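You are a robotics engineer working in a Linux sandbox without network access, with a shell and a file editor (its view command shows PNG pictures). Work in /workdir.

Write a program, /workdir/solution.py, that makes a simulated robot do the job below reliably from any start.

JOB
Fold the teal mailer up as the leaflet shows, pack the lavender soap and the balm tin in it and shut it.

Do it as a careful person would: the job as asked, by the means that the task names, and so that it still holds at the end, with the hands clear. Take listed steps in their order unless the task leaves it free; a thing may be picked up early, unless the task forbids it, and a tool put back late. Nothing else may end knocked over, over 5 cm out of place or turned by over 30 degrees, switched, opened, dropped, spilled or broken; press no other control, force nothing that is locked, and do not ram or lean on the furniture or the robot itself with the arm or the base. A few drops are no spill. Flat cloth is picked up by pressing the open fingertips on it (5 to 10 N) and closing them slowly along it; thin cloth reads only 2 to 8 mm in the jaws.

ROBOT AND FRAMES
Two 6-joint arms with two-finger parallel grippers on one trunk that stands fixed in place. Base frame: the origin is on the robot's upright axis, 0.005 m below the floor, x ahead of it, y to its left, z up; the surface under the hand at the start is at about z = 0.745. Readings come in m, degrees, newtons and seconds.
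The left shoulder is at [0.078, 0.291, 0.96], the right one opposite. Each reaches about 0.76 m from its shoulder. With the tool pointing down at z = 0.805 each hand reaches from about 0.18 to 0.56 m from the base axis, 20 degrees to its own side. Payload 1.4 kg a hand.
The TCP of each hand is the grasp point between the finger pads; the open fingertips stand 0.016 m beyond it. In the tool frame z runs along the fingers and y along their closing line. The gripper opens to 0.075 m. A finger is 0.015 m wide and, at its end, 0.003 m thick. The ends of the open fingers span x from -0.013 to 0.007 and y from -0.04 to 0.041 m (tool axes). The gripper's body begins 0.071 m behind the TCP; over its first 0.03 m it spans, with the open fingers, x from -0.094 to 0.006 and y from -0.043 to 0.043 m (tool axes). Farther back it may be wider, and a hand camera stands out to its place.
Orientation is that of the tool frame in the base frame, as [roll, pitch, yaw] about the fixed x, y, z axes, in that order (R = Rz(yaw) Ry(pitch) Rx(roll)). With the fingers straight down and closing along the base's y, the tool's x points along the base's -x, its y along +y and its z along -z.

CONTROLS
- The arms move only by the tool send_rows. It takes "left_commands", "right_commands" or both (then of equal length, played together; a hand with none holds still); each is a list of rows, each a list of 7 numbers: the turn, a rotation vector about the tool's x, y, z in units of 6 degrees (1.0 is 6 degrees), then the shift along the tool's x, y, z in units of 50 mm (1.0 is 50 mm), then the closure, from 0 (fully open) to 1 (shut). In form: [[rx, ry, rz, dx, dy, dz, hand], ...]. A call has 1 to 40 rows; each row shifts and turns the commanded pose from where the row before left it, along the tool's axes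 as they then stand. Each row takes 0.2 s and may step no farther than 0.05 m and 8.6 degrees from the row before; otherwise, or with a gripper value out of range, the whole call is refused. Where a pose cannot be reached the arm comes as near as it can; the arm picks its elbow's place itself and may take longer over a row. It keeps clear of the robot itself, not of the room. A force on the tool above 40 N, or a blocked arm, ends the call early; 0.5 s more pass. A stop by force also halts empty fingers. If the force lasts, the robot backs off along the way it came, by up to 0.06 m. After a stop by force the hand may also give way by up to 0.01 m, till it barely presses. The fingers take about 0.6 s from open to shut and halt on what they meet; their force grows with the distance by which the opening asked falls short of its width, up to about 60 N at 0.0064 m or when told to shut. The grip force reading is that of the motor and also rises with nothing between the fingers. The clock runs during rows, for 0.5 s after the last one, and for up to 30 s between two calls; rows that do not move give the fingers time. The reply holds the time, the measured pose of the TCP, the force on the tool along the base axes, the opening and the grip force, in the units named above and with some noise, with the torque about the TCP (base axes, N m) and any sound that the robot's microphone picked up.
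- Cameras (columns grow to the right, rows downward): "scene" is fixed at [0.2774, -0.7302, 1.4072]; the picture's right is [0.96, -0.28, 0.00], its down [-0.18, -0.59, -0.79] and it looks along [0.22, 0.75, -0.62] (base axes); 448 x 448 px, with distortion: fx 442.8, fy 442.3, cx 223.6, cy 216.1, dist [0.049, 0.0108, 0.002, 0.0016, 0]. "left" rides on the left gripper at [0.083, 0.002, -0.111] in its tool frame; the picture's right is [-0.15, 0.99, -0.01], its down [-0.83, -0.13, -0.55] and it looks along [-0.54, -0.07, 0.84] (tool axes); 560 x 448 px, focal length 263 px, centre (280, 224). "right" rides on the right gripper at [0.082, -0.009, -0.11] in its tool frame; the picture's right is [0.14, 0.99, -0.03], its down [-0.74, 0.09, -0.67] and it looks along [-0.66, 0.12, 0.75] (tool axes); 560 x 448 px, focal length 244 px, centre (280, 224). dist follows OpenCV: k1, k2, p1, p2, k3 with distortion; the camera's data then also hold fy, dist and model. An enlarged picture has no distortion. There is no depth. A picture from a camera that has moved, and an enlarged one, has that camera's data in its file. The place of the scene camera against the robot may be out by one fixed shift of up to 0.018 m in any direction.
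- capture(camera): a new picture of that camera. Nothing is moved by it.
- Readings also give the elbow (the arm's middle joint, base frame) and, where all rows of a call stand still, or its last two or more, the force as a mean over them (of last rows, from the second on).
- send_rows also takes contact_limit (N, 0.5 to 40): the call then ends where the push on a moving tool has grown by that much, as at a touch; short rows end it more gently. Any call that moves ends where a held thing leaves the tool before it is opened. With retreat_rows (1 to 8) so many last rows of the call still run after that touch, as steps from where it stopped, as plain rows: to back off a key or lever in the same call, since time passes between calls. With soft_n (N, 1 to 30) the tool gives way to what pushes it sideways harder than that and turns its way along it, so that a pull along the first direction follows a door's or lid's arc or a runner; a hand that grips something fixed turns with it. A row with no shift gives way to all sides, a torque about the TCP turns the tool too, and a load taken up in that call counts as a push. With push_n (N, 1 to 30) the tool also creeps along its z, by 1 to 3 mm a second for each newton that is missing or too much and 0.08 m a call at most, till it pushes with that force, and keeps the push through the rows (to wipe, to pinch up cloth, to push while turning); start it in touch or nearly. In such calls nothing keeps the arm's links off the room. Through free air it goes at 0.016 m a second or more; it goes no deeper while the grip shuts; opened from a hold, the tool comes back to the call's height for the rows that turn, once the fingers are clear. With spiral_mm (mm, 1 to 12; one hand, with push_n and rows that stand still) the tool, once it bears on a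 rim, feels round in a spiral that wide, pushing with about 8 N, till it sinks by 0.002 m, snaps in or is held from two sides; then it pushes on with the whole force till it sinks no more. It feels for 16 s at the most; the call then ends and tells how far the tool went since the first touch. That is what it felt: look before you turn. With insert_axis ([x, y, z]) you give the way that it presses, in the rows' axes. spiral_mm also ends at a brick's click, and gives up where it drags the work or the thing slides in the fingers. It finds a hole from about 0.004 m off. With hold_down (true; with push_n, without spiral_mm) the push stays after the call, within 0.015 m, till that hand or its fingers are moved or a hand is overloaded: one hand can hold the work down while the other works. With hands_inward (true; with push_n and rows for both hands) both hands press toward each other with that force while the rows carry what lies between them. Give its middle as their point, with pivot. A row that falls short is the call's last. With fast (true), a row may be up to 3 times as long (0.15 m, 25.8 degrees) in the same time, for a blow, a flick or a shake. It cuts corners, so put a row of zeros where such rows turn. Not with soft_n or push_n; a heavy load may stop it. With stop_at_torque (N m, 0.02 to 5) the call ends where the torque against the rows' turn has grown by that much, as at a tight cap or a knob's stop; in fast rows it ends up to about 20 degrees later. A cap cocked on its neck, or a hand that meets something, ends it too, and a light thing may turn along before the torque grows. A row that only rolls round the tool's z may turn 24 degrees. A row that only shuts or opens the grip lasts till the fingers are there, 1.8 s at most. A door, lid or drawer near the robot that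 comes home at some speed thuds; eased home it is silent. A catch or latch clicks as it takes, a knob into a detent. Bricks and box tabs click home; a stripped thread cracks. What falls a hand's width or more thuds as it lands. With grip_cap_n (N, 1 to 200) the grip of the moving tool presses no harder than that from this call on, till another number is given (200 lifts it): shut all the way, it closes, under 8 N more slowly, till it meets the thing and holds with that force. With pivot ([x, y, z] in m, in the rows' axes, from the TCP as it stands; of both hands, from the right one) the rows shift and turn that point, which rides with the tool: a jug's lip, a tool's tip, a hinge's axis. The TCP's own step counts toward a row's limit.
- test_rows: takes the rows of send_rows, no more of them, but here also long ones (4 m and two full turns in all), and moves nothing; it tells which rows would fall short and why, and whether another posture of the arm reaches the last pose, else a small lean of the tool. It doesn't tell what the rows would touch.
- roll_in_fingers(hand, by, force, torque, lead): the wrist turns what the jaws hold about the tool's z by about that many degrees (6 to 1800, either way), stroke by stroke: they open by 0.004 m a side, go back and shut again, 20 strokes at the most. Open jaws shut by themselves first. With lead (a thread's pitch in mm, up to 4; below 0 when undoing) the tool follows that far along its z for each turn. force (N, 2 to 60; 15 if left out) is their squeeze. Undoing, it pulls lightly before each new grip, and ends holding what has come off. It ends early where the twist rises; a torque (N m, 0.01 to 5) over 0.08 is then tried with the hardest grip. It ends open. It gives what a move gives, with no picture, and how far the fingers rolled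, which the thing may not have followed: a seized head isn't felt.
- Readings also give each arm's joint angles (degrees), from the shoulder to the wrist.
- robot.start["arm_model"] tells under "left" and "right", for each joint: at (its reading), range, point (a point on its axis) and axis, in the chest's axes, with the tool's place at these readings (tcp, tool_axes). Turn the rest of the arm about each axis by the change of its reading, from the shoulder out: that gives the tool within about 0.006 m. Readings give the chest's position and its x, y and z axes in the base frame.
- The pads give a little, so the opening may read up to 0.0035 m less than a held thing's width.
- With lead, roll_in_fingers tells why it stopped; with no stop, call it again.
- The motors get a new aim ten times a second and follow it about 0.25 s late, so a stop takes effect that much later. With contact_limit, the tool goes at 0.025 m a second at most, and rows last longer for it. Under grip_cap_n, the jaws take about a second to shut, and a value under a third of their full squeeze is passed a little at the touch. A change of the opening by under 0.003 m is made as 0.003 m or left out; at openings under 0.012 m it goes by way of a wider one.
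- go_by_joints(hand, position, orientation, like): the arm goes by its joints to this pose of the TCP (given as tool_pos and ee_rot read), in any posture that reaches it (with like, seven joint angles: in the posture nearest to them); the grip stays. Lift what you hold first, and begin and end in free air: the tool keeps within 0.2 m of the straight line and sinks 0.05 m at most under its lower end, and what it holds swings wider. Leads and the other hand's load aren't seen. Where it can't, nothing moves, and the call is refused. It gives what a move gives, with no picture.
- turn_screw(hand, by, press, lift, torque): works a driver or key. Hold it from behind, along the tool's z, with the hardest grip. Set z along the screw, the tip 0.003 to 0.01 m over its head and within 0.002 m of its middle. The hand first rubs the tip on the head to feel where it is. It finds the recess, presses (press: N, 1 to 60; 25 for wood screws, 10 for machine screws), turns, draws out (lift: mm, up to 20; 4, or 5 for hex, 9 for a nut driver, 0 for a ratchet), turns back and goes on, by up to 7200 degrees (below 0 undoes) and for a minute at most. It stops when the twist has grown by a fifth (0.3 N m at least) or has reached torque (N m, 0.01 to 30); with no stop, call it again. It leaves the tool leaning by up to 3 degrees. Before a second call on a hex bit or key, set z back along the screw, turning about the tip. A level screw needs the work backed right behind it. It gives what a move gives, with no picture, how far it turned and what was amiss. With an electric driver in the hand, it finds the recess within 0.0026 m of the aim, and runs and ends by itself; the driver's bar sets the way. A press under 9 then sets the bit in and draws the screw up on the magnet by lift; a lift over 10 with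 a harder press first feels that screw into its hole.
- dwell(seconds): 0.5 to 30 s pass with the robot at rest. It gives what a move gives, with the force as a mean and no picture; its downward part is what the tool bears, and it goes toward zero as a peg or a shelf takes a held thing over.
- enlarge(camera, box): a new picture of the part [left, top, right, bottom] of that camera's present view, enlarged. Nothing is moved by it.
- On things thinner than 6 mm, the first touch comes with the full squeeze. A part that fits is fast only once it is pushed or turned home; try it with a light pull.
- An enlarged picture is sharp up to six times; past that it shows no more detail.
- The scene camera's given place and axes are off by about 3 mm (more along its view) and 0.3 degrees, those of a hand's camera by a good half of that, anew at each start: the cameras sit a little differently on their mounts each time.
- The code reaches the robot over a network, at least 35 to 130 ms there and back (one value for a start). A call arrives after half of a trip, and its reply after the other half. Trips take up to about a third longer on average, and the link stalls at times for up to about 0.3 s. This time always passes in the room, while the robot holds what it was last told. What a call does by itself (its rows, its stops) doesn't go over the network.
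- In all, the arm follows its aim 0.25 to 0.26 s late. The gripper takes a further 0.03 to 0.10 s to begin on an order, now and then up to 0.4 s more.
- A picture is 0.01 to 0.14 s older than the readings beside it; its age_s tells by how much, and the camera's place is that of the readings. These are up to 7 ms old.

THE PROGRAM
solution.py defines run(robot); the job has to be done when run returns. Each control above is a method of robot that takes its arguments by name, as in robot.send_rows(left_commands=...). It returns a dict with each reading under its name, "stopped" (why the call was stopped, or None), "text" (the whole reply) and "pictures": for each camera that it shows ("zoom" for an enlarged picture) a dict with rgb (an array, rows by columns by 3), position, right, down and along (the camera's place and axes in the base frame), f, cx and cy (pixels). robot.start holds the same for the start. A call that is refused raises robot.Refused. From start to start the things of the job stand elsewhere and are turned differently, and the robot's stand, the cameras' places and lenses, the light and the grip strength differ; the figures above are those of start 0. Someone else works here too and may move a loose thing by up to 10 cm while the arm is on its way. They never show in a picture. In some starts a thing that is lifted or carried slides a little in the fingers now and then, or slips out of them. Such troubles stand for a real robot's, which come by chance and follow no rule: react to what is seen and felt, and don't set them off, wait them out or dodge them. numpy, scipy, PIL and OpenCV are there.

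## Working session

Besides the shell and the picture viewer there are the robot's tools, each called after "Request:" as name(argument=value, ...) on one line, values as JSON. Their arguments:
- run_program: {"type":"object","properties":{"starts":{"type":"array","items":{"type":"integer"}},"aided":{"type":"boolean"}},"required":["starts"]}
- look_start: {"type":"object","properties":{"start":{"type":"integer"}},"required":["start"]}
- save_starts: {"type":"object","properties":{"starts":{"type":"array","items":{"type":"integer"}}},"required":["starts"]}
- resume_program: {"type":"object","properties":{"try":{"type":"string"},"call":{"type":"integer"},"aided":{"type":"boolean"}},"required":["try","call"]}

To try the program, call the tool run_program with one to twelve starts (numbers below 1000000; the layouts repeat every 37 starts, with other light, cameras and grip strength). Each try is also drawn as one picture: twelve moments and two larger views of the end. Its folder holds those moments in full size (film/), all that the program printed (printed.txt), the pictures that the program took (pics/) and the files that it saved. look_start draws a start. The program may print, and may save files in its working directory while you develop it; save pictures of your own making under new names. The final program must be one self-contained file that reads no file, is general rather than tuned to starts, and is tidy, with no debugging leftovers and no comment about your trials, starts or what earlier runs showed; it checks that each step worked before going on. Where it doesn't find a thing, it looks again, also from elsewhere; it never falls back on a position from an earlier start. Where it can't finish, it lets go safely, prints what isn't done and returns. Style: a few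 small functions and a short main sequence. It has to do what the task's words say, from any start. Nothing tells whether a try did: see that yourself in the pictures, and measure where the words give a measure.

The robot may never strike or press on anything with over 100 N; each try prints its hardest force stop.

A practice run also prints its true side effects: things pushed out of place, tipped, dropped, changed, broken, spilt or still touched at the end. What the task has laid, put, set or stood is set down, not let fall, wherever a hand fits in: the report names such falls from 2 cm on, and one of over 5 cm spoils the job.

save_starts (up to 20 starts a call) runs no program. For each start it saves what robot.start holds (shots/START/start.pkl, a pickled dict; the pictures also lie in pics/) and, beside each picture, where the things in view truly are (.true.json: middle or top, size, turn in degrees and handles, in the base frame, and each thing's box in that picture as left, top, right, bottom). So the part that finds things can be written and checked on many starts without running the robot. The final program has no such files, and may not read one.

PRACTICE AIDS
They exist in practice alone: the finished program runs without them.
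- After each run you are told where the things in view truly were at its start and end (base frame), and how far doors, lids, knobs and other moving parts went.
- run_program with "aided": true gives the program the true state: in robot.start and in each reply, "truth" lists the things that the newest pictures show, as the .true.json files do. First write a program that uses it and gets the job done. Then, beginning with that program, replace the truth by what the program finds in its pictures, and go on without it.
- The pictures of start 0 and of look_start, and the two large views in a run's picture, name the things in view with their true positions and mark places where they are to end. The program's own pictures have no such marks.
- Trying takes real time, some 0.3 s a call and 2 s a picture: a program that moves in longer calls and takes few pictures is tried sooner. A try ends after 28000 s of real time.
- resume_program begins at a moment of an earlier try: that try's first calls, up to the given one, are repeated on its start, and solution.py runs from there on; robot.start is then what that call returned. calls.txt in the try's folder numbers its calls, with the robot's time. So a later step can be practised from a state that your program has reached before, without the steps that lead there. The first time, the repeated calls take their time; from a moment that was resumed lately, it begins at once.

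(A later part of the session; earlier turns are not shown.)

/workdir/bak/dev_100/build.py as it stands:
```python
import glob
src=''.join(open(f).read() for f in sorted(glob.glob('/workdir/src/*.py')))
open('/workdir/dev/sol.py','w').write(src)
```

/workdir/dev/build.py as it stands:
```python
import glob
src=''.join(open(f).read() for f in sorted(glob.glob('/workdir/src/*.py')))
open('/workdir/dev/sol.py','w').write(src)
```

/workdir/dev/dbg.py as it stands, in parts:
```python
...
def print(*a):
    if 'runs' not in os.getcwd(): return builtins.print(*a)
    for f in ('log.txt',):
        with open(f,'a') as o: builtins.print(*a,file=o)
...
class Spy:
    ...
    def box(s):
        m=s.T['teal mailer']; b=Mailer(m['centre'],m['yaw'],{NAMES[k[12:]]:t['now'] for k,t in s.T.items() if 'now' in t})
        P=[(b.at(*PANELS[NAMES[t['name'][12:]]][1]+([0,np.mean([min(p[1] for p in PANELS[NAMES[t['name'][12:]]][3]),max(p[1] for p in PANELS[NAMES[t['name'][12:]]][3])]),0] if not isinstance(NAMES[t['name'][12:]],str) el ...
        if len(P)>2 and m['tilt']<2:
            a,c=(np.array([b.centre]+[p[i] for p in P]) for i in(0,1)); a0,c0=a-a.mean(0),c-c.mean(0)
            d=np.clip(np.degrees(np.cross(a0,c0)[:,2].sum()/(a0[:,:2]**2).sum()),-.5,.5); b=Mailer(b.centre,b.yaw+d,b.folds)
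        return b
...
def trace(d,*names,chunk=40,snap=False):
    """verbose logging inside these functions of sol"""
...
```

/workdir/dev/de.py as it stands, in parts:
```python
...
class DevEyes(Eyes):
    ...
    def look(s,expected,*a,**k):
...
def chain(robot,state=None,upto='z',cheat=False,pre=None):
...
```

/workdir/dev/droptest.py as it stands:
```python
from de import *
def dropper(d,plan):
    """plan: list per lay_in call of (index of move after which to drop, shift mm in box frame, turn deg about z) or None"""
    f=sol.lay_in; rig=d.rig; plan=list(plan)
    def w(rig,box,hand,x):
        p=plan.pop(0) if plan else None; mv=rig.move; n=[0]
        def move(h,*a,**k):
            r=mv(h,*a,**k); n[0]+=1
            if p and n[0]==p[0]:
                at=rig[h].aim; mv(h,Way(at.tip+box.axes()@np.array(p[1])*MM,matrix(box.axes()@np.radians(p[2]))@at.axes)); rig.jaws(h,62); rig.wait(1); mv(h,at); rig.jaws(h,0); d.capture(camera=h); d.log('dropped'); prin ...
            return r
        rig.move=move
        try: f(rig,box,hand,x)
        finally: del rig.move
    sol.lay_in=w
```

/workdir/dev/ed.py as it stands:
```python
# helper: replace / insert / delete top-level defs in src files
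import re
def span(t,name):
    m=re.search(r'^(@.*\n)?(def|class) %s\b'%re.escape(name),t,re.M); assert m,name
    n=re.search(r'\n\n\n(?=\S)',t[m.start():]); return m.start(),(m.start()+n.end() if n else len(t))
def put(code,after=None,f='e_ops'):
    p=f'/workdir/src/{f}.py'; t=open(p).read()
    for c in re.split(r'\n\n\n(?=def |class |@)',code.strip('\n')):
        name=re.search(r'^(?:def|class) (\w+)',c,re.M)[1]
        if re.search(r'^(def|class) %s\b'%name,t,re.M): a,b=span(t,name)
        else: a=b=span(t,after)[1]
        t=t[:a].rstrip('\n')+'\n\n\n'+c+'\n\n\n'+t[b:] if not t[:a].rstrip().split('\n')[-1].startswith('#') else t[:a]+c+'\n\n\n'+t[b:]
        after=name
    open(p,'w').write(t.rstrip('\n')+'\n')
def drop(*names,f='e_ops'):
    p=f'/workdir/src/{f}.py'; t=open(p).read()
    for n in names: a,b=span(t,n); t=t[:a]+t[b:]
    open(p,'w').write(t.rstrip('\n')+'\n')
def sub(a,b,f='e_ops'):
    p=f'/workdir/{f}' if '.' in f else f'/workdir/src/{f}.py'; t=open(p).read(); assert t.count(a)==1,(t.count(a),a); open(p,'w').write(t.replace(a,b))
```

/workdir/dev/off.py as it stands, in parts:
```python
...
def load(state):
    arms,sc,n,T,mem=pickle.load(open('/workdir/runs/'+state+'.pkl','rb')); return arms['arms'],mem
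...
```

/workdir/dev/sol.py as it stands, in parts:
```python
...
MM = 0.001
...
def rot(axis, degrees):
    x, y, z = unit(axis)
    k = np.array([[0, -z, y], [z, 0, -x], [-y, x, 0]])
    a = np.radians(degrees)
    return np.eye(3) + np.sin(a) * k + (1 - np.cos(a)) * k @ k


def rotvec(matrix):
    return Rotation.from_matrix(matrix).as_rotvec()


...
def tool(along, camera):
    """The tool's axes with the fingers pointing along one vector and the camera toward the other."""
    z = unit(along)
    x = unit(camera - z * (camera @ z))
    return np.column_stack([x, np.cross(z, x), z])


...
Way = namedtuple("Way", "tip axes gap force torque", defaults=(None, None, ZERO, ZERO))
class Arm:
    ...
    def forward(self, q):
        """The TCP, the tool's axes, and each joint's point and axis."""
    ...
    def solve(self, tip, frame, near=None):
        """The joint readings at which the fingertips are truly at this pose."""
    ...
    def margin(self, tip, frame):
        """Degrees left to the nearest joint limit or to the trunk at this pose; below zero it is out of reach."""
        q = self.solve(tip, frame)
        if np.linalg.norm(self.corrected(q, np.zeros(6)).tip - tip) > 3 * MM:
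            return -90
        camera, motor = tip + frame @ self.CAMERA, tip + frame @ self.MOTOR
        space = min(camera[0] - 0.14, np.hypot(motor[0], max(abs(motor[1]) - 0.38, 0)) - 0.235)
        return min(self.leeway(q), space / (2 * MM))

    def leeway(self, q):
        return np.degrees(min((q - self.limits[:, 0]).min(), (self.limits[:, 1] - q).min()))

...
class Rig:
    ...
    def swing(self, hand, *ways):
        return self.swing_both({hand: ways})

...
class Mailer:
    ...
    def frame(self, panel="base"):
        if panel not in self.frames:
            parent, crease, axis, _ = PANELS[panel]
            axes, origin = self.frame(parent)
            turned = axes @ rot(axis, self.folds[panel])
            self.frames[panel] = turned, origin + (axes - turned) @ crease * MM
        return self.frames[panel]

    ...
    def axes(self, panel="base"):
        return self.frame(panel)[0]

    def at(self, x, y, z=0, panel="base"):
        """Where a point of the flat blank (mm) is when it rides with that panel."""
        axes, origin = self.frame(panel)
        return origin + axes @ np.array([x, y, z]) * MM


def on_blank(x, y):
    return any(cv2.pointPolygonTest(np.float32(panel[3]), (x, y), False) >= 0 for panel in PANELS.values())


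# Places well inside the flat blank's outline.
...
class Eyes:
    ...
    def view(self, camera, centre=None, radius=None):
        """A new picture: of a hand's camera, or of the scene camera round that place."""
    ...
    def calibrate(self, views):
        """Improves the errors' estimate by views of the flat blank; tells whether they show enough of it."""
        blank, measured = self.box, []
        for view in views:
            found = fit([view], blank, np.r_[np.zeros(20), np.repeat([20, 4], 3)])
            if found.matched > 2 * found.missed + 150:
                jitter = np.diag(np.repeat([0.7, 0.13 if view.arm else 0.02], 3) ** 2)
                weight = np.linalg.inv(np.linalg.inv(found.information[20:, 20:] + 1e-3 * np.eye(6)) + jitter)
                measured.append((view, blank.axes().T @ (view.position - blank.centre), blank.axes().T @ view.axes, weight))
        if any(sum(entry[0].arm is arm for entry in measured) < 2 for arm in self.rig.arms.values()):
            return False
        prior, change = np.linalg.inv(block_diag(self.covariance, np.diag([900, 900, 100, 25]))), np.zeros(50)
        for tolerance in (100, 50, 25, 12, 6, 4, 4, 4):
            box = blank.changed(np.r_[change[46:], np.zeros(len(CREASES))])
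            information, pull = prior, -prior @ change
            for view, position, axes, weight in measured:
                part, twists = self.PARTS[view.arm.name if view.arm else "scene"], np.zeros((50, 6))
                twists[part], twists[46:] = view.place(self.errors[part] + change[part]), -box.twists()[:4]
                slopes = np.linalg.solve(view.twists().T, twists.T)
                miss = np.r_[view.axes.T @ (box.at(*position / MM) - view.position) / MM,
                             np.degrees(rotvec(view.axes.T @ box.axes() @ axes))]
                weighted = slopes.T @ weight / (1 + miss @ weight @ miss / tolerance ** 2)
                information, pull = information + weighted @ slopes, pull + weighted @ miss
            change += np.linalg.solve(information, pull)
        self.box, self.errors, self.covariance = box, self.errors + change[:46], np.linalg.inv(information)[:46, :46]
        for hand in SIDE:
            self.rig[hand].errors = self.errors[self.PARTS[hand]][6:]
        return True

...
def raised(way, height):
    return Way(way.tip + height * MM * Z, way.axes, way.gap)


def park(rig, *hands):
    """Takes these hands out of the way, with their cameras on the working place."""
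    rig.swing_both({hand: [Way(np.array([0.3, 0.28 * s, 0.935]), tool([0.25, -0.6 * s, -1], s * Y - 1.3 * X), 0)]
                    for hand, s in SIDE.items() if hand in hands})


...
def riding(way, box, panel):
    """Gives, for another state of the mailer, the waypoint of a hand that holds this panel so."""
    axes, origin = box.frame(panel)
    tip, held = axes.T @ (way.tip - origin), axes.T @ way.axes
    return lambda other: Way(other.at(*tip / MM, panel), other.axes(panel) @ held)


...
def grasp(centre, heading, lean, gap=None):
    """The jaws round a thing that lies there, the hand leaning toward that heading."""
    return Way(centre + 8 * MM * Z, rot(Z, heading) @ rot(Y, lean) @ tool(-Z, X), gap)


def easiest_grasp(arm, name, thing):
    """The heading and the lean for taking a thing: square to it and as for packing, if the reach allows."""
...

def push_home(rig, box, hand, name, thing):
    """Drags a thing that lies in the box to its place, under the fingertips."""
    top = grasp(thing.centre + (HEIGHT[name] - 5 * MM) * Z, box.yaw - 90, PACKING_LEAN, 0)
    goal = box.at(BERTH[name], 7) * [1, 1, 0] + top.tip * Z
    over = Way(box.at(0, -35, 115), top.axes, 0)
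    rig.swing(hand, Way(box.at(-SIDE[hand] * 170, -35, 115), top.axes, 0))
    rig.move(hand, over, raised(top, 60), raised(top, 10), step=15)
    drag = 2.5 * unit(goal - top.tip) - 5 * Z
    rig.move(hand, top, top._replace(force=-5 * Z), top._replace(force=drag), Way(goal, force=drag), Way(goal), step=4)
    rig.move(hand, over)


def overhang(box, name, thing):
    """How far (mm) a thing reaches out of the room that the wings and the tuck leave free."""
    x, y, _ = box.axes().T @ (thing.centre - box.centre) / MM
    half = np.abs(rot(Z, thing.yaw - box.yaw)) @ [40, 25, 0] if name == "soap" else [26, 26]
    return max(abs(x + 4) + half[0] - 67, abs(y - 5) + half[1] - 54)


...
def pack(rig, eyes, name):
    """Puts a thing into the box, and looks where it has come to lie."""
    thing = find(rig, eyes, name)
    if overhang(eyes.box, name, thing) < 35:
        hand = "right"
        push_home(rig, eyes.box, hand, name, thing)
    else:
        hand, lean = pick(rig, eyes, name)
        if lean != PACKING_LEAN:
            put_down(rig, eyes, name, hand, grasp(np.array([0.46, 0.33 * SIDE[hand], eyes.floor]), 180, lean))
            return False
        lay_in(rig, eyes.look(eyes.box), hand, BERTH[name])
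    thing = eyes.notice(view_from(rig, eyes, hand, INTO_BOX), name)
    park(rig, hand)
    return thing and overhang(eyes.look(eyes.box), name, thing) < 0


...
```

```bash
cd /workdir && dev/lg 1 | cut -c1-260; grep -n "would meet" -r runs/*/log.txt | cut -c1-330 | tail -20
```

```text
=== 115_start17
[381] notice soap right (([ 299., -411.]), 141) ([0.298, -0.403, 0.759], 141.0, 0)
 # 385 {'right hand out of reach, approached as far as the arm can': "row 1 (row 1: the arm would meet the robot's body; short by 0.005 m and 2.0 degrees)"}
 # 388 {'right hand out of reach, approached as far as the arm can': "row 1 (row 1: the arm would meet the robot's body; short by 0.006 m and 1.0 degrees)"}
 # 391 {'right hand out of reach, approached as far as the arm can': "row 1 (row 1: the arm would meet the robot's body; short by 0.006 m and 1.0 degrees)"}
 # 394 {'right hand out of reach, approached as far as the arm can': "row 1 (row 1: the arm would meet the robot's body; short by 0.006 m and 1.0 degrees)"}
 # 397 {'right hand out of reach, approached as far as the arm can': "row 1 (row 1: the arm would meet the robot's body; short by 0.006 m and 1.0 degrees)"}
 # 400 {'right hand out of reach, approached as far as the arm can': "row 1 (row 1: the arm would meet the robot's body; short by 0.006 m and 1.0 degrees)"}
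[408] pack box[375 -4 749] y-86 F89 B89 L-3 | d[1.2 0.4 0. ] dy-0.1 
 # 412 {'heard': 'thud'}
[416] dropped box[375 -4 749] y-86 F89 B89 L-3
{'lavender soap': ([0.343, -0.176, 0.759], -178.0, 0), 'balm tin': ([0.47, 0.394, 0.756], 39.0, 0)}
[419] notice soap right None ([0.343, -0.176, 0.759], -178.0, 0)
[421] notice soap None (([ 343., -177.]), 2) ([0.343, -0.176, 0.759], -178.0, 0)
[423] notice soap right (([ 342., -176.]), 3) ([0.343, -0.176, 0.759], -178.0, 0)
[432] pack box[375 -4 749] y-86 F89 B89 L-3 | d[ 1.4 -0. 0. ] dy-0.0 
[441] dropped box[375 -4 749] y-86 soap[14 1 13] F89 B89 L-3
{'lavender soap': ([0.377, -0.018, 0.762], -177.0, 0), 'balm tin': ([0.47, 0.394, 0.756], 39.0, 0)}
[448] notice soap right (([375., -12.]), 2) ([0.377, -0.018, 0.762], -177.0, 0)
[452] pack box[375 -4 749] y-86 soap[14 1 13] F89 B89 L-3 | d[0.6 1.2 0. ] dy0.1 
[454] notice tin left (([466., 399.]), 52) ([0.47, 0.394, 0.756], 39.0, 0)
[462] pack box[375 -4 749] y-86 soap[14 1 13] F89 B89 L-3 | d[0.9 0.9 0. ] dy0.2 
 # 466 {'heard': 'thud'}
[470] dropped box[375 -4 749] y-86 soap[14 1 13] F89 B89 L-3
{'lavender soap': ([0.377, -0.018, 0.762], -177.0, 0), 'balm tin': ([0.321, 0.164, 0.756], 43.0, 0)}
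[473] notice tin left None ([0.321, 0.164, 0.756], 43.0, 0)
[475] notice tin None None ([0.321, 0.164, 0.756], 43.0, 0)
[476] notice tin None None ([0.321, 0.164, 0.756], 43.0, 0)
[478] notice tin left (([319., 172.]), 176) ([0.321, 0.164, 0.756], 43.0, 0)
[481] notice tin left (([322., 164.]), 30) ([0.321, 0.164, 0.756], 43.0, 0)
 # 482 {'left hand out of reach, approached as far as the arm can': "row 2 (row 2: the arm would meet the robot's body; short by 0.014 m and 0.0 degrees)"}
 # 485 {'left hand out of reach, approached as far as the arm can': "row 1 (row 1: the arm would meet the robot's body; short by 0.011 m and 1.0 degrees)"}
 # 488 {'left hand out of reach, approached as far as the arm can': "row 1 (row 1: the arm would meet the robot's body; short by 0.01 m and 1.0 degrees)"}
 # 491 {'left hand out of reach, approached as far as the arm can': "row 1 (row 1: the arm would meet the robot's body; short by 0.011 m and 1.0 degrees)"}
 # 494 {'left hand out of reach, approached as far as the arm can': "row 1 (row 1: the arm would meet the robot's body; short by 0.011 m and 1.0 degrees)"}
 # 497 {'left hand out of reach, approached as far as the arm can': "row 1 (row 1: the arm would meet the robot's body; short by 0.011 m and 1.0 degrees)"}
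 # 500 {'left hand out of reach, approached as far as the arm can': "row 1 (row 1: the arm would meet the robot's body; short by 0.01 m and 1.0 degrees)"}
 # 503 {'left hand out of reach, approached as far as the arm can': "row 1 (row 1: the arm would meet the robot's body; short by 0.026 m and 2.0 degrees)"}
 # 506 {'left hand out of reach, approached as far as the arm can': "row 1 (row 1: the arm would meet the robot's body; short by 0.043 m and 2.0 degrees)"}
 # 509 {'left hand out of reach, approached as far as the arm can': "row 1 (row 1: the arm would meet the robot's body; short by 0.043 m and 2.0 degrees)"}
 # 512 {'left hand out of reach, approached as far as the arm can': "row 1 (row 1: the arm would meet the robot's body; short by 0.042 m and 2.0 degrees)"}
 # 515 {'left hand out of reach, approached as far as the arm can': "row 1 (row 1: the arm would meet the robot's body; short by 0.04 m and 2.0 degrees)"}
[522] notice tin left (([326., 165.]), 87) ([0.321, 0.164, 0.756], 43.0, 0)
[531] pack box[375 -4 749] y-86 soap[14 1 13] F89 B89 L-3 | d[1.5 1.1 0. ] dy0.1 
[540] dropped box[375 -4 749] y-86 soap[14 1 13] tin[67 -20 27] F89 B89 L-3
{'lavender soap': ([0.377, -0.018, 0.762], -177.0, 0), 'balm tin': ([0.36, -0.072, 0.776], 14.0, 80)}
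[547] notice tin left None ([0.36, -0.072, 0.776], 14.0, 80)
[549] notice tin None None ([0.36, -0.072, 0.776], 14.0, 80)
[550] notice tin None None ([0.36, -0.072, 0.776], 14.0, 80)
[552] notice tin left None ([0.36, -0.072, 0.776], 14.0, 80)
[555] notice tin right None ([0.36, -0.072, 0.776], 14.0, 80)
[558] notice tin left None ([0.36, -0.072, 0.776], 14.0, 80)
[561] notice tin right None ([0.36, -0.072, 0.776], 14.0, 80)
[564] notice tin left None ([0.36, -0.072, 0.776], 14.0, 80)
[567] notice tin right None ([0.36, -0.072, 0.776], 14.0, 80)
[570] notice tin left None ([0.36, -0.072, 0.776], 14.0, 80)
[573] notice tin right None ([0.36, -0.072, 0.776], 14.0, 80)
EXC Failure('the tin is not to be seen') ['<lambda>:59', 'pack_both:1501', 'repeated:34', 'pack:1371', 'find:1246']
[574] exc box[375 -4 749] y-86 l[-287 -56 187] e[1 -1 1] f[-1 1 0] g0.0 r[272 -92 183] e[1 1 -3] f[0 1 1] g0.0 soap[14 1 13] tin[67 -20 27] F89 B89 L-3
runs/114_start17/log.txt:69:   # 380 {'right hand out of reach, approached as far as the arm can': "row 2 (row 2: the arm would meet the robot's body; short by 0.009 m and 0.0 degrees)"}
runs/114_start17/log.txt:70:   # 383 {'right hand out of reach, approached as far as the arm can': "row 1 (row 1: the arm would meet the robot's body; short by 0.004 m and 0.0 degrees)"}
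runs/115_start17/log.txt:2:   # 385 {'right hand out of reach, approached as far as the arm can': "row 1 (row 1: the arm would meet the robot's body; short by 0.005 m and 2.0 degrees)"}
runs/115_start17/log.txt:3:   # 388 {'right hand out of reach, approached as far as the arm can': "row 1 (row 1: the arm would meet the robot's body; short by 0.006 m and 1.0 degrees)"}
runs/115_start17/log.txt:4:   # 391 {'right hand out of reach, approached as far as the arm can': "row 1 (row 1: the arm would meet the robot's body; short by 0.006 m and 1.0 degrees)"}
runs/115_start17/log.txt:5:   # 394 {'right hand out of reach, approached as far as the arm can': "row 1 (row 1: the arm would meet the robot's body; short by 0.006 m and 1.0 degrees)"}
runs/115_start17/log.txt:6:   # 397 {'right hand out of reach, approached as far as the arm can': "row 1 (row 1: the arm would meet the robot's body; short by 0.006 m and 1.0 degrees)"}
runs/115_start17/log.txt:7:   # 400 {'right hand out of reach, approached as far as the arm can': "row 1 (row 1: the arm would meet the robot's body; short by 0.006 m and 1.0 degrees)"}
runs/115_start17/log.txt:34:   # 482 {'left hand out of reach, approached as far as the arm can': "row 2 (row 2: the arm would meet the robot's body; short by 0.014 m and 0.0 degrees)"}
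runs/115_start17/log.txt:35:   # 485 {'left hand out of reach, approached as far as the arm can': "row 1 (row 1: the arm would meet the robot's body; short by 0.011 m and 1.0 degrees)"}
runs/115_start17/log.txt:36:   # 488 {'left hand out of reach, approached as far as the arm can': "row 1 (row 1: the arm would meet the robot's body; short by 0.01 m and 1.0 degrees)"}
runs/115_start17/log.txt:37:   # 491 {'left hand out of reach, approached as far as the arm can': "row 1 (row 1: the arm would meet the robot's body; short by 0.011 m and 1.0 degrees)"}
runs/115_start17/log.txt:38:   # 494 {'left hand out of reach, approached as far as the arm can': "row 1 (row 1: the arm would meet the robot's body; short by 0.011 m and 1.0 degrees)"}
runs/115_start17/log.txt:39:   # 497 {'left hand out of reach, approached as far as the arm can': "row 1 (row 1: the arm would meet the robot's body; short by 0.011 m and 1.0 degrees)"}
runs/115_start17/log.txt:40:   # 500 {'left hand out of reach, approached as far as the arm can': "row 1 (row 1: the arm would meet the robot's body; short by 0.01 m and 1.0 degrees)"}
runs/115_start17/log.txt:41:   # 503 {'left hand out of reach, approached as far as the arm can': "row 1 (row 1: the arm would meet the robot's body; short by 0.026 m and 2.0 degrees)"}
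runs/115_start17/log.txt:42:   # 506 {'left hand out of reach, approached as far as the arm can': "row 1 (row 1: the arm would meet the robot's body; short by 0.043 m and 2.0 degrees)"}
runs/115_start17/log.txt:43:   # 509 {'left hand out of reach, approached as far as the arm can': "row 1 (row 1: the arm would meet the robot's body; short by 0.043 m and 2.0 degrees)"}
runs/115_start17/log.txt:44:   # 512 {'left hand out of reach, approached as far as the arm can': "row 1 (row 1: the arm would meet the robot's body; short by 0.042 m and 2.0 degrees)"}
runs/115_start17/log.txt:45:   # 515 {'left hand out of reach, approached as far as the arm can': "row 1 (row 1: the arm would meet the robot's body; short by 0.04 m and 2.0 degrees)"}
```

```bash
cd /workdir && cat dev/off.py dev/dbg.py | cut -c1-220
```

```text
# offline: load a state, dry-run steps with an ideal robot, report margins / singularities / clearances
import sys; sys.path.insert(0,'/workdir/dev')
from de import *
def load(state):
    arms,sc,n,T,mem=pickle.load(open('/workdir/runs/'+state+'.pkl','rb')); return arms['arms'],mem
def lk(run,n): return pickle.load(open(f'/workdir/runs/{run}/look{n:04d}.pk','rb'))
import glob
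_A={}
def records(pat='*'):
    for f in sorted(glob.glob(f'/workdir/runs/{pat}/look*.pk')):
        L=pickle.load(open(f,'rb')); L['id']=f.split('/')[-2]+'/'+f[-7:-3]; yield L
def views_of(L):
    if not _A: _A.update(arms(0))
    V=[]
    for (pic,h,q,hd),d in zip(L['views'],L['doubt']):
        v=View(pic,h and _A[h]); v.q,v.heading=q,hd; v.doubt=np.repeat([3.5,1.8],3) if d[0]>1.5 else d; v.place(L['errors'][Eyes.PARTS[h or 'scene']]); V.append(v)
    return V
def overlay(v,*boxes,n=336):
    I=(255*(v.picture['rgb']/255)**.7).astype(np.uint8).copy()
    for b,c in zip(boxes,((255,0,0),(255,255,0))): cv2.drawContours(I,cv2.findContours(v.silhouette(b)[0],cv2.RETR_LIST,cv2.CHAIN_APPROX_NONE)[0],-1,c,1)
    return cv2.resize(I,(n*5//4,n),interpolation=cv2.INTER_AREA)
import sys,os,builtins,pickle; sys.path.insert(0,'/workdir/dev')
import sol
from geo import *
def print(*a):
    if 'runs' not in os.getcwd(): return builtins.print(*a)
    for f in ('log.txt',):
        with open(f,'a') as o: builtins.print(*a,file=o)
NAMES={'front wall':'front','back wall':'back','lid':'lid','tuck flap':'tuck'}
for w,s in(('left',-1),('right',1)):
    for a,b in(('front ear','front ear'),('back ear','back ear'),('outer wall','outer'),('wall top','top'),('inner wall','inner'),('lid wing','wing')): NAMES[w+' '+a]=(b,s)
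def short(k): return k[0].upper() if isinstance(k,str) else ''.join(w[0] for w in k[0].split())+'+-'[k[1]<0]
class Spy:
    """wraps robot: counts calls, keeps truth"""
    def __init__(s,robot,state=None,fresh=0):
        s.robot=robot; s.start=robot.start; s.Refused=robot.Refused; s.pics=[]; s.verbose=False; s.hook=None; s.chunk=40; s.n=0; s.T={}; s.mem={}; s.r=robot.start
        if state:
            arms,s.sc,s.n,s.T,s.mem=pickle.load(open('/workdir/runs/'+state+'.pkl','rb')); s.rig=Rig.__new__(Rig); s.rig.__dict__.update(arms); s.rig.robot=s; s.rig.__dict__.setdefault('clicks',0); [a.__dict__.setdefault
        else: s.sc=robot.start['pictures']['scene']; s.rig=Rig(s)
        s.take(robot.start)
        if fresh:
            s.n=fresh
            for a in s.rig.arms.values(): a.read(robot.start); a.gap=0 if robot.start[a.name+'_finger_force']>10 else a.opening; a.give_in()
        if state: s.rig.read(robot.start); s.rig.anchor(); s.rig.send({h:[a.wanted] for h,a in s.rig.arms.items()})
    def take(s,r):
        for t in r.get('truth') or []: s.T[t['name']]=t
    def __getattr__(s,name):
        def call(**kw):
            n=max([len(v) for k,v in kw.items() if k.endswith('_commands')]+[0])
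            if n>s.chunk:
                for i in range(0,n,s.chunk):
                    r=call(**{k:v[i:i+s.chunk] if k.endswith('_commands') else v for k,v in kw.items()})
                    if r['stopped']: break
                return r
            r=getattr(s.robot,name)(**kw); s.n+=1; s.take(r)
            if 'left_tool_pos' in r: s.r=r
            ex={k:v for k,v in r.items() if not(k.startswith(('left_','right_','chest','left joints','right joints','stopped in')) or k in('text','time_s','truth','pictures','stops so far')) and v}
            if ex: print('   #',s.n,str(ex)[:260])
            if s.verbose and name=='send_rows': [a.read(r) for a in s.rig.arms.values()]; s.log('.',[h for h in SIDE if h+'_commands' in kw])
            if s.hook and name in('send_rows','dwell'): [a.read(r) for a in s.rig.arms.values()]; s.hook()
            return r
        return call
    def mark(s,name):
        pickle.dump(({k:v for k,v in s.rig.__dict__.items() if k!='robot'},s.sc,s.n,s.T,s.mem),open(name+'.pkl','wb')); print('MARK',os.path.basename(os.getcwd())+'/'+name,'call',s.n)
    def box(s):
        m=s.T['teal mailer']; b=Mailer(m['centre'],m['yaw'],{NAMES[k[12:]]:t['now'] for k,t in s.T.items() if 'now' in t})
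        P=[(b.at(*PANELS[NAMES[t['name'][12:]]][1]+([0,np.mean([min(p[1] for p in PANELS[NAMES[t['name'][12:]]][3]),max(p[1] for p in PANELS[NAMES[t['name'][12:]]][3])]),0] if not isinstance(NAMES[t['name'][12:]],str) el
        if len(P)>2 and m['tilt']<2:
            a,c=(np.array([b.centre]+[p[i] for p in P]) for i in(0,1)); a0,c0=a-a.mean(0),c-c.mean(0)
            d=np.clip(np.degrees(np.cross(a0,c0)[:,2].sum()/(a0[:,:2]**2).sum()),-.5,.5); b=Mailer(b.centre,b.yaw+d,b.folds)
        return b
    def log(s,tag='',hs=()):
        o=f"[{s.n}] {tag} "
        if 'teal mailer' not in s.T: return print(o)
        m=s.T['teal mailer']; b=s.box(); o+=f"box{(b.centre*1000).round().astype(int)} y{b.yaw:.0f} t{m['tilt']} "
        for h in ([hs] if isinstance(hs,str) else hs):
            a=s.rig[h]; o+=f"{h[0]}{(b.axes().T@(a.now.tip-b.centre)*1000).round().astype(int)} e{(b.axes().T@(a.now.tip-a.aim.tip)*1000).round().astype(int)} f{(b.axes().T@s.r[h+'_wrist_force']).round().astype(int)} g{a
        for t in s.r.get('truth') or []:
            if t['name'] in('lavender soap','balm tin') and np.linalg.norm(t['centre']-b.centre)<.12: o+=t['name'].split()[1]+str((b.axes().T@(t['centre']-b.centre)*1000).round().astype(int))+' '
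        o=' '.join(o.split()).replace('[ ','[')+' '+' '.join(f"{short(k)}{v:.0f}" for k in PANELS for v in [b.folds.get(k,0)] if abs(v)>1.4)
        key=np.array(re.findall(r'-?\d+',o)[1:],float); old=s.__dict__.get('key',[])
        if tag=='.' and len(old)==len(key) and abs(key-old).max()<2: return
        s.key=key; print(o)
    def add(s,I,tag):
        I=cv2.resize(I,(int(I.shape[1]*336/I.shape[0]),336),interpolation=cv2.INTER_AREA); c=(I.shape[1]-336)//2; I=np.ascontiguousarray(I[:,c:c+336]); cv2.putText(I,f'{s.n} {tag}',(3,14),0,0.5,(255,0,0),1)
        s.pics.append(I); k=(len(s.pics)-1)//12
        for d in('','/workdir/tmp/'): sheet(s.pics[12*k:],f'{d}sheet{k}.png')
    def snap(s,tag='',w=0.17,at=None,cam='scene'):
        if cam!='scene': im=s.capture(camera=cam)['pictures'][cam]
        else:
            sc=s.sc; d=(s.box().centre+0.05*Z if at is None else at)-sc['position']; z=d@sc['along']; u=sc['cx']+sc['f']*d@sc['right']/z; v=sc['cy']+sc['f']*d@sc['down']/z; k=sc['f']*w/z
            hh,ww=sc['rgb'].shape[:2]; k=min(k,hh/2-1); u=np.clip(u,k,ww-k); v=np.clip(v,k,hh-k)
            im=s.enlarge(camera='scene',box=[int(u-k),int(v-k),int(u+k),int(v+k)])['pictures']['zoom']
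        s.add((255*(im['rgb']/255)**.7).astype(np.uint8),tag)
    def draw(s,tag='',az=200,el=30,w=0.17):
        b=s.box(); s.add(render(b,[(s.rig[h].now,s.rig[h].opening) for h in SIDE],b.centre+0.06*Z,az,el,w),tag)
class TrueEyes:
    def __init__(s,d): s.d=d; s.box=d.box()
    def look(s,*a,**k):
        s.box=s.d.box(); s.d.log('look',list(SIDE)); return s.box
    def find(s,name):
        s.d.capture(camera='scene'); t=s.d.T[{'soap':'lavender soap','tin':'balm tin'}[name]]; return namedtuple('Thing','centre yaw')(np.array(t['centre']),t['yaw'])

def trace(d,*names,chunk=40,snap=False):
    """verbose logging inside these functions of sol"""
    for n in names:
        def w(*a,f=getattr(sol,n),n=n,**k):
            old=d.verbose,d.chunk; d.verbose,d.chunk=True,chunk; print('>',n)
            try: return f(*a,**k)
            finally:
                d.verbose,d.chunk=old
                if snap: d.snap(n)
        setattr(sol,n,w)
```

```bash
cd /workdir && dev/py - <<'E'
from off import *
A,mem=load('114_start17/f')
for hand,name,c,yaw in (('right','soap',(0.299,-0.411),141),('left','tin',(0.322,0.164),30),('left','tin',(0.326,0.165),30),('left','tin',(0.319,0.172),30),('right','soap',(0.342,-0.176),3)):
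    a=A[hand]; th=Thing(np.array([*c,0.7475]),yaw)
    h,l=easiest_grasp(a,name,th)
    for ht in (0,30,70):
        w=raised(grasp(th.centre,h,l),ht); q=a.solve(*w[:2]); P=a.forward(q)[2]
        print(hand,c,h,l,ht,'cam',((w.tip+w.axes@a.CAMERA)*1000).round(),'mot',((w.tip+w.axes@a.MOTOR)*1000).round(),'q',np.degrees(q).round(),'m',round(a.margin(*w[:2]),1),'wr',(P[3:]*1000).round().tolist())
E
```

```text
right (0.299, -0.411) 141 30 0 cam [ 177. -312.  827.] mot [ 267. -385.  887.] q [-22.   7. 157. -13.  97.  14.] m 15.9 wr [[227.0, -366.0, 1004.0], [293.0, -392.0, 958.0], [275.0, -390.0, 908.0]]
right (0.299, -0.411) 141 30 30 cam [ 177. -312.  857.] mot [ 267. -385.  917.] q [-22.  -2. 154.  -2.  97.  14.] m 15.9 wr [[226.0, -366.0, 1034.0], [292.0, -392.0, 989.0], [274.0, -390.0, 939.0]]
right (0.299, -0.411) 141 30 70 cam [ 177. -312.  897.] mot [ 267. -385.  957.] q [-22. -11. 149.  12.  97.  14.] m 15.9 wr [[226.0, -365.0, 1075.0], [291.0, -391.0, 1030.0], [273.0, -389.0, 980.0]]
left (0.322, 0.164) 180 30 0 cam [165. 164. 827.] mot [280. 164. 887.] q [ 33.  13. 147.  -7. 105.  33.] m 12.7 wr [[245.0, 180.0, 1006.0], [302.0, 143.0, 957.0], [290.0, 162.0, 909.0]]
left (0.322, 0.164) 180 30 30 cam [165. 164. 857.] mot [280. 164. 917.] q [ 33.   6. 145.   3. 105.  33.] m 12.7 wr [[244.0, 181.0, 1037.0], [301.0, 143.0, 988.0], [289.0, 162.0, 940.0]]
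left (0.322, 0.164) 180 30 70 cam [165. 164. 897.] mot [280. 164. 957.] q [ 33.  -1. 141.  15. 105.  33.] m 12.7 wr [[244.0, 181.0, 1077.0], [301.0, 144.0, 1028.0], [289.0, 163.0, 980.0]]
left (0.326, 0.165) 180 30 0 cam [169. 165. 827.] mot [284. 165. 887.] q [ 32.  14. 146.  -7. 104.  32.] m 14.7 wr [[248.0, 181.0, 1006.0], [306.0, 145.0, 957.0], [294.0, 163.0, 909.0]]
left (0.326, 0.165) 180 30 30 cam [169. 165. 857.] mot [284. 165. 917.] q [ 32.   7. 144.   3. 104.  32.] m 14.7 wr [[248.0, 181.0, 1037.0], [306.0, 145.0, 988.0], [293.0, 163.0, 940.0]]
left (0.326, 0.165) 180 30 70 cam [169. 165. 897.] mot [284. 165. 957.] q [ 32.  -1. 140.  14. 104.  32.] m 14.7 wr [[247.0, 182.0, 1077.0], [305.0, 145.0, 1029.0], [293.0, 164.0, 980.0]]
left (0.319, 0.172) 180 30 0 cam [162. 172. 827.] mot [277. 172. 887.] q [ 32.  12. 149.  -7. 104.  32.] m 11.2 wr [[241.0, 188.0, 1006.0], [299.0, 152.0, 957.0], [287.0, 170.0, 909.0]]
left (0.319, 0.172) 180 30 30 cam [162. 172. 857.] mot [277. 172. 917.] q [ 32.   5. 147.   2. 104.  32.] m 11.2 wr [[241.0, 188.0, 1036.0], [299.0, 152.0, 988.0], [286.0, 170.0, 940.0]]
left (0.319, 0.172) 180 30 70 cam [162. 172. 897.] mot [277. 172. 957.] q [ 32.  -3. 142.  14. 104.  32.] m 11.2 wr [[240.0, 189.0, 1077.0], [298.0, 153.0, 1028.0], [286.0, 171.0, 980.0]]
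right (0.342, -0.176) 183 30 0 cam [ 186. -184.  827.] mot [ 301. -178.  887.] q [ 28.  15. 145.  -8. 101.  21.] m 22.8 wr [[261.0, -194.0, 1005.0], [323.0, -162.0, 958.0], [310.0, -176.0, 909.0]]
right (0.342, -0.176) 183 30 30 cam [ 186. -184.  857.] mot [ 301. -178.  917.] q [ 28.   8. 143.   1. 101.  21.] m 22.8 wr [[261.0, -194.0, 1036.0], [322.0, -162.0, 989.0], [309.0, -176.0, 940.0]]
right (0.342, -0.176) 183 30 70 cam [ 186. -184.  897.] mot [ 301. -178.  957.] q [ 28.   0. 139.  12. 101.  21.] m 22.8 wr [[260.0, -195.0, 1076.0], [322.0, -162.0, 1030.0], [308.0, -177.0, 980.0]]
```

```bash
cd /workdir && cat > solution.py <<'E'
import sys; sys.path.insert(0,'/workdir/dev')
from de import *
def run(robot):
    rig=Rig(robot); park(rig,*SIDE)
    rig.swing('left',Way(np.array([.35,.6,1.0]),tool(-Z,-X)))
    a=rig['right']; out=[]
    for y in (-0.02,-.15,-.28,-.4,-.5):
        for h in range(60,331,30):
            for l in (0,30):
                for ht in (0,70):
                    w=raised(grasp(np.array([.42,y,.745]),h,l),ht); tcp=w.tip-w.axes@a.TIP
                    p,ax=a.command
                    rows=[[*np.degrees(rotvec(ax.T@w.axes))/6,*(ax.T@(tcp-p)/.05),0]]+[[0,0,0,*(w.axes.T@[-.01,0,0]/.05),0]]*24
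                    try: t=robot.test_rows(right_commands=[[float(v) for v in r] for r in rows])['text']
                    except robot.Refused as e: t='REF '+str(e)
                    out.append((y,h,l,ht,t))
    pickle.dump(out,open('probe.pk','wb'))
E
```

```text
(no output)
```

Request:
run_program(starts=[0], aided=true)

```text
start 0: the program ran to its end; ended at 26 s after 203 calls; force stops 0; side effects: none; picture: runs/116_start0/film.png
truly, at the start (base frame, m): teal mailer middle [0.424, 0.087, 0.747], turned 111.0 degrees; lavender soap middle [0.304, -0.266, 0.756], turned 176.0 degrees; teal mailer inside top [0.421, 0.086, 0.748], turned 111.0 degrees; balm tin middle [0.436, 0.391, 0.754], turned -72.0 degrees; teal mailer right back ear middle [0.304, 0.159, 0.747], turned to 0.0 degrees (shut 90.0, open 0.0); teal mailer right lid wing middle [0.224, 0.119, 0.747], turned to 0.0 degrees (shut 90.0, open 0.0); teal mailer right outer wall middle [0.382, 0.201, 0.747], turned to -0.0 degrees (shut 90.0, open 0.0); teal mailer right wall top middle [0.369, 0.234, 0.747], turned to 0.0 degrees (shut 90.0, open 0.0); teal mailer back wall middle [0.341, 0.056, 0.747], turned to -0.0 degrees (shut 90.0, open 0.0); teal mailer left lid wing middle [0.295, -0.07, 0.747], turned to 0.0 degrees (shut 90.0, open 0.0); teal mailer right inner wall middle [0.357, 0.267, 0.747], turned to 0.0 degrees (shut 90.0, open 0.0); teal mailer lid middle [0.259, 0.025, 0.747], turned to -0.0 degrees (shut 90.0, open 0.0); teal mailer tuck flap middle [0.181, -0.005, 0.747], turned to -0.0 degrees (shut 90.0, open 0.0); teal mailer left back ear middle [0.381, -0.047, 0.747], turned to 0.0 degrees (shut 90.0, open 0.0); teal mailer right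 front ear middle [0.468, 0.221, 0.747], turned to -0.0 degrees (shut 90.0, open 0.0); teal mailer front wall middle [0.507, 0.119, 0.747], turned to 0.0 degrees (shut 90.0, open 0.0)
truly, at the end (base frame, m): teal mailer middle [0.424, 0.087, 0.747], turned 111.0 degrees; lavender soap middle [0.304, -0.266, 0.756], turned 176.0 degrees; teal mailer inside top [0.421, 0.086, 0.748], turned 111.0 degrees; balm tin middle [0.436, 0.391, 0.754], turned -72.0 degrees; teal mailer left lid wing middle [0.295, -0.07, 0.747], turned to 0.0 degrees (shut 90.0, open 0.0); teal mailer left back ear middle [0.381, -0.047, 0.747], turned to 0.0 degrees (shut 90.0, open 0.0); teal mailer left inner wall middle [0.492, -0.092, 0.747], turned to 0.0 degrees (shut 90.0, open 0.0); teal mailer left wall top middle [0.48, -0.059, 0.747], turned to 0.0 degrees (shut 90.0, open 0.0); teal mailer tuck flap middle [0.181, -0.005, 0.747], turned to -0.0 degrees (shut 90.0, open 0.0); teal mailer left outer wall middle [0.467, -0.026, 0.747], turned to -0.0 degrees (shut 90.0, open 0.0); teal mailer lid middle [0.259, 0.025, 0.747], turned to -0.0 degrees (shut 90.0, open 0.0); teal mailer back wall middle [0.341, 0.056, 0.747], turned to -0.0 degrees (shut 90.0, open 0.0); teal mailer left front ear middle [0.545, 0.015, 0.747], turned to -0.0 degrees (shut 90.0, open 0.0)
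truly, parts that move: teal mailer right back ear turns from 90 (shut) to 0 (open) degrees: 0 at the start, 0 to 0 on the way, 0 at the end; teal mailer right lid wing turns from 90 (shut) to 0 (open) degrees: 0 at the start, 0 to 0 on the way, 0 at the end; teal mailer right outer wall turns from 90 (shut) to 0 (open) degrees: -0 at the start, -0 to -0 on the way, -0 at the end; teal mailer right wall top turns from 90 (shut) to 0 (open) degrees: 0 at the start, 0 to 0 on the way, 0 at the end; teal mailer back wall turns from 90 (shut) to 0 (open) degrees: -0 at the start, -0 to -0 on the way, -0 at the end; teal mailer left lid wing turns from 90 (shut) to 0 (open) degrees: 0 at the start, 0 to 0 on the way, 0 at the end; teal mailer right inner wall turns from 90 (shut) to 0 (open) degrees: 0 at the start, 0 to 0 on the way, 0 at the end; teal mailer lid turns from 90 (shut) to 0 (open) degrees: -0 at the start, -0 to -0 on the way, -0 at the end
```

```bash
cd /workdir && dev/py - <<'E'
import pickle
o=pickle.load(open('runs/116_start0/probe.pk','rb'))
for e in o[16:20]+o[199:202]: print(e[:4],e[4][:700],'\n')
E
```

```text
(-0.02, 180, 0, 0) every row is in reach 

(-0.02, 180, 0, 70) every row is in reach 

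(-0.02, 180, 30, 0) right hand would fall short: row 11, 12, 13, 14, 15, 16, 17, 18, 19, 20, 21, 22, 23, 24, 25 (row 11: the arm would meet the robot's body; short by 0.004 m and 0.0 degrees; no clear posture reaches the last pose from here; it does with the tool turned by [0.0, 30.0, 0.0] degrees about the base axes) 

(-0.02, 180, 30, 70) right hand would fall short: row 25 (row 25: the arm would meet the robot's body; short by 0.013 m and 0.0 degrees; no clear posture reaches the last pose from here; it does with the tool turned by [0.0, 30.0, 0.0] degrees about the base axes) 

(-0.5, 330, 30, 70) right hand would fall short: row 1, 2, 3, 4, 5, 6, 7, 8, 9, 10, 11, 12, 13, 14, 15, 16, 17, 18, 19, 20, 21, 22, 23, 24, 25 (row 1: joint 6 at its end (1 is at the shoulder); short by 0.148 m and 60.0 degrees; no clear posture reaches the last pose from here) 
```

```bash
cd /workdir && dev/py - <<'E'
from off import *
o=pickle.load(open('runs/116_start0/probe.pk','rb'))
from collections import defaultdict
T=defaultdict(list)
for y,h,l,ht,t in o:
    m=re.search(r'\(row (\d+): ([^;]*);',t)
    if m and 'body' in m[2]:
        x=.42-.01*(int(m[1])-1); w=raised(grasp(np.array([x,y,.745]),h,l),ht); c=(w.tip+w.axes@Arm.CAMERA)*1000; mo=(w.tip+w.axes@Arm.MOTOR)*1000
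        T[y,l,ht].append(f"{h}:{x*1000:.0f}c({c[0]:.0f},{c[1]:.0f})")
    else: T[y,l,ht].append(f"{h}:"+('ok' if not m else f'j{420-10*(int(m[1])-1)}'))
for k,v in T.items(): print(k,' '.join(v))
E
```

```text
(-0.02, 0, 0) 60:j420 90:j420 120:190c(140,67) 150:180c(93,30) 180:ok 210:180c(93,-70) 240:190c(140,-107) 270:200c(200,-120) 300:240c(290,-107) 330:250c(337,-70)
(-0.02, 0, 70) 60:j420 90:j420 120:j180 150:ok 180:ok 210:ok 240:ok 270:ok 300:180c(230,-107) 330:190c(277,-70)
(-0.02, 30, 0) 60:j420 90:j420 120:j300 150:300c(164,58) 180:320c(163,-20) 210:290c(154,-98) 240:240c(162,-156) 270:190c(190,-177) 300:200c(278,-156) 330:j420
(-0.02, 30, 70) 60:j420 90:j420 120:j300 150:190c(54,58) 180:180c(23,-20) 210:190c(54,-98) 240:180c(102,-156) 270:ok 300:ok 330:j420
(-0.15, 0, 0) 60:j420 90:j250 120:190c(140,-63) 150:180c(93,-100) 180:ok 210:180c(93,-200) 240:190c(140,-237) 270:200c(200,-250) 300:240c(290,-237) 330:j420
(-0.15, 0, 70) 60:j420 90:j250 120:ok 150:ok 180:ok 210:ok 240:ok 270:ok 300:180c(230,-237) 330:j420
(-0.15, 30, 0) 60:j420 90:j420 120:250c(172,-14) 150:300c(164,-72) 180:310c(153,-150) 210:290c(154,-228) 240:240c(162,-286) 270:190c(190,-307) 300:200c(278,-286) 330:j420
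(-0.15, 30, 70) 60:j420 90:j420 120:j220 150:190c(54,-72) 180:180c(23,-150) 210:220c(84,-228) 240:180c(102,-286) 270:ok 300:ok 330:j420
(-0.28, 0, 0) 60:230c(280,-193) 90:200c(200,-180) 120:190c(140,-193) 150:180c(93,-230) 180:200c(100,-280) 210:180c(93,-330) 240:190c(140,-367) 270:200c(200,-380) 300:240c(290,-367) 330:j420
(-0.28, 0, 70) 60:180c(230,-193) 90:ok 120:ok 150:190c(103,-230) 180:220c(120,-280) 210:190c(103,-330) 240:ok 270:ok 300:180c(230,-367) 330:j420
(-0.28, 30, 0) 60:j420 90:j200 120:250c(172,-144) 150:300c(164,-202) 180:310c(153,-280) 210:290c(154,-358) 240:240c(162,-416) 270:190c(190,-437) 300:j420 330:j420
(-0.28, 30, 70) 60:j420 90:j200 120:180c(102,-144) 150:220c(84,-202) 180:250c(93,-280) 210:220c(84,-358) 240:180c(102,-416) 270:ok 300:j420 330:j420
(-0.4, 0, 0) 60:220c(270,-313) 90:200c(200,-300) 120:190c(140,-313) 150:180c(93,-350) 180:ok 210:180c(93,-450) 240:190c(140,-487) 270:200c(200,-500) 300:j420 330:j420
(-0.4, 0, 70) 60:180c(230,-313) 90:ok 120:180c(130,-313) 150:190c(103,-350) 180:ok 210:ok 240:ok 270:ok 300:j420 330:j420
(-0.4, 30, 0) 60:200c(278,-264) 90:200c(200,-243) 120:250c(172,-264) 150:300c(164,-322) 180:310c(153,-400) 210:220c(84,-478) 240:210c(132,-536) 270:j370 300:j420 330:j420
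(-0.4, 30, 70) 60:ok 90:ok 120:190c(112,-264) 150:230c(94,-322) 180:180c(23,-400) 210:190c(54,-478) 240:j180 270:j370 300:j420 330:j420
(-0.5, 0, 0) 60:ok 90:ok 120:ok 150:ok 180:ok 210:ok 240:ok 270:j340 300:j420 330:j420
(-0.5, 0, 70) 60:ok 90:ok 120:ok 150:ok 180:ok 210:ok 240:ok 270:j340 300:j420 330:j420
(-0.5, 30, 0) 60:ok 90:180c(180,-343) 120:250c(172,-364) 150:300c(164,-422) 180:ok 210:ok 240:j250 270:j420 300:j420 330:j420
(-0.5, 30, 70) 60:ok 90:ok 120:ok 150:ok 180:ok 210:ok 240:j250 270:j420 300:j420 330:j420
```

```bash
cd /workdir && dev/py - <<'E'
from ed import *
sub('''space = min(camera[0] - 0.14, np.hypot(motor[0], max(abs(motor[1]) - 0.38, 0)) - 0.235)
        return min(self.leeway(q), space / (2 * MM))''','''space = min(camera[0] - 0.178, np.hypot(motor[0], max(abs(motor[1]) - 0.38, 0)) - 0.24)
        return min(self.leeway(q), space / MM)''','b_arm')
drop('overhang')
put('''def stowed(box, name, thing):
    """Whether a thing lies in the box so that it leaves room for the wings, the tuck and what is packed next."""
    half = np.abs(rot(Z, thing.yaw - box.yaw)[:2]) @ [40, 25, 0] if name == "soap" else 26
    place = box.local(thing.centre)[:2]
    return (place - half > [-71, -49]).all() and (place + half < [3 if name == "soap" else 63, 59]).all()
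''',after='push_home')
sub('if overhang(eyes.box, name, thing) < 35:','if (np.abs(eyes.box.local(thing.centre)[:2]) < [88, 56]).all():','e_ops')
sub('return thing and overhang(eyes.look(eyes.box), name, thing) < 0','return thing and stowed(eyes.look(eyes.box), name, thing)','e_ops')
sub('''        return origin + axes @ np.array([x, y, z]) * MM
''','''        return origin + axes @ np.array([x, y, z]) * MM

    def local(self, point, panel="base"):
        """The reverse of `at`."""
        axes, origin = self.frame(panel)
        return axes.T @ (point - origin) / MM
''','c_mailer')
sub('''    axes, origin = box.frame(panel)
    tip, held = axes.T @ (way.tip - origin), axes.T @ way.axes
    return lambda other: Way(other.at(*tip / MM, panel), other.axes(panel) @ held)''','''    tip, held = box.local(way.tip, panel), box.axes(panel).T @ way.axes
    return lambda other: Way(other.at(*tip, panel), other.axes(panel) @ held)''','e_ops')
sub('blank.axes().T @ (view.position - blank.centre), blank','blank.local(view.position), blank','d_eyes')
sub('box.at(*position / MM)','box.at(*position)','d_eyes')
E
python3 dev/build.py; grep -n "seat_sides" dev/de.py; grep -h "soap\[" runs/11[24]_*/log.txt | grep pack | grep -o "soap\[[^]]*\]\( tin\[[^]]*\]\)\?" | tr '\n' ';'
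cat > solution.py <<'E'
import sys; sys.path.insert(0,'/workdir/dev')
from droptest import *
def run(robot):
    d=chain(robot,'114_start17/f',upto='g',pre=lambda d:(dropper(d,[(3,[50,0,-30],[0,0,0]),(3,[25,-12,-35],[0,0,0])]),trace(d,'push_home',snap=True)))
E
```

```text
soap[-27 4 13];soap[-27 4 13];soap[-26 7 13] tin[29 6 11];soap[-27 8 11];soap[-27 8 11];soap[-27 8 11] tin[29 6 9];soap[-25 5 13];soap[-25 5 13];soap[-34 5 13] tin[27 8 11];soap[-27 4 12];soap[-27 4 12];soap[-28 8 12] tin[27 5 10];soap[-29 4 13];soap[-29 4 13];soap[-38 7 13] tin[25 2 11];soap[-26 6 13];soap[-26 6 13];soap[-33 6 13] tin[29 9 11];soap[-29 2 12];soap[-29 2 12];soap[-32 2 12] tin[29 11 11];soap[-27 1 13];soap[-27 1 13];soap[-26 1 13] tin[30 5 10];soap[-30 4 14];soap[-30 4 14];soap[-31 4 14] tin[29 4 11];soap[-30 8 13];soap[-30 8 13];soap[-40 12 13] tin[28 7 11];soap[-28 -1 12];soap[-28 -1 12];soap[-38 1 12] tin[25 3 11];soap[-25 7 13];soap[-25 7 13];soap[-35 9 13] tin[29 7 10];
```

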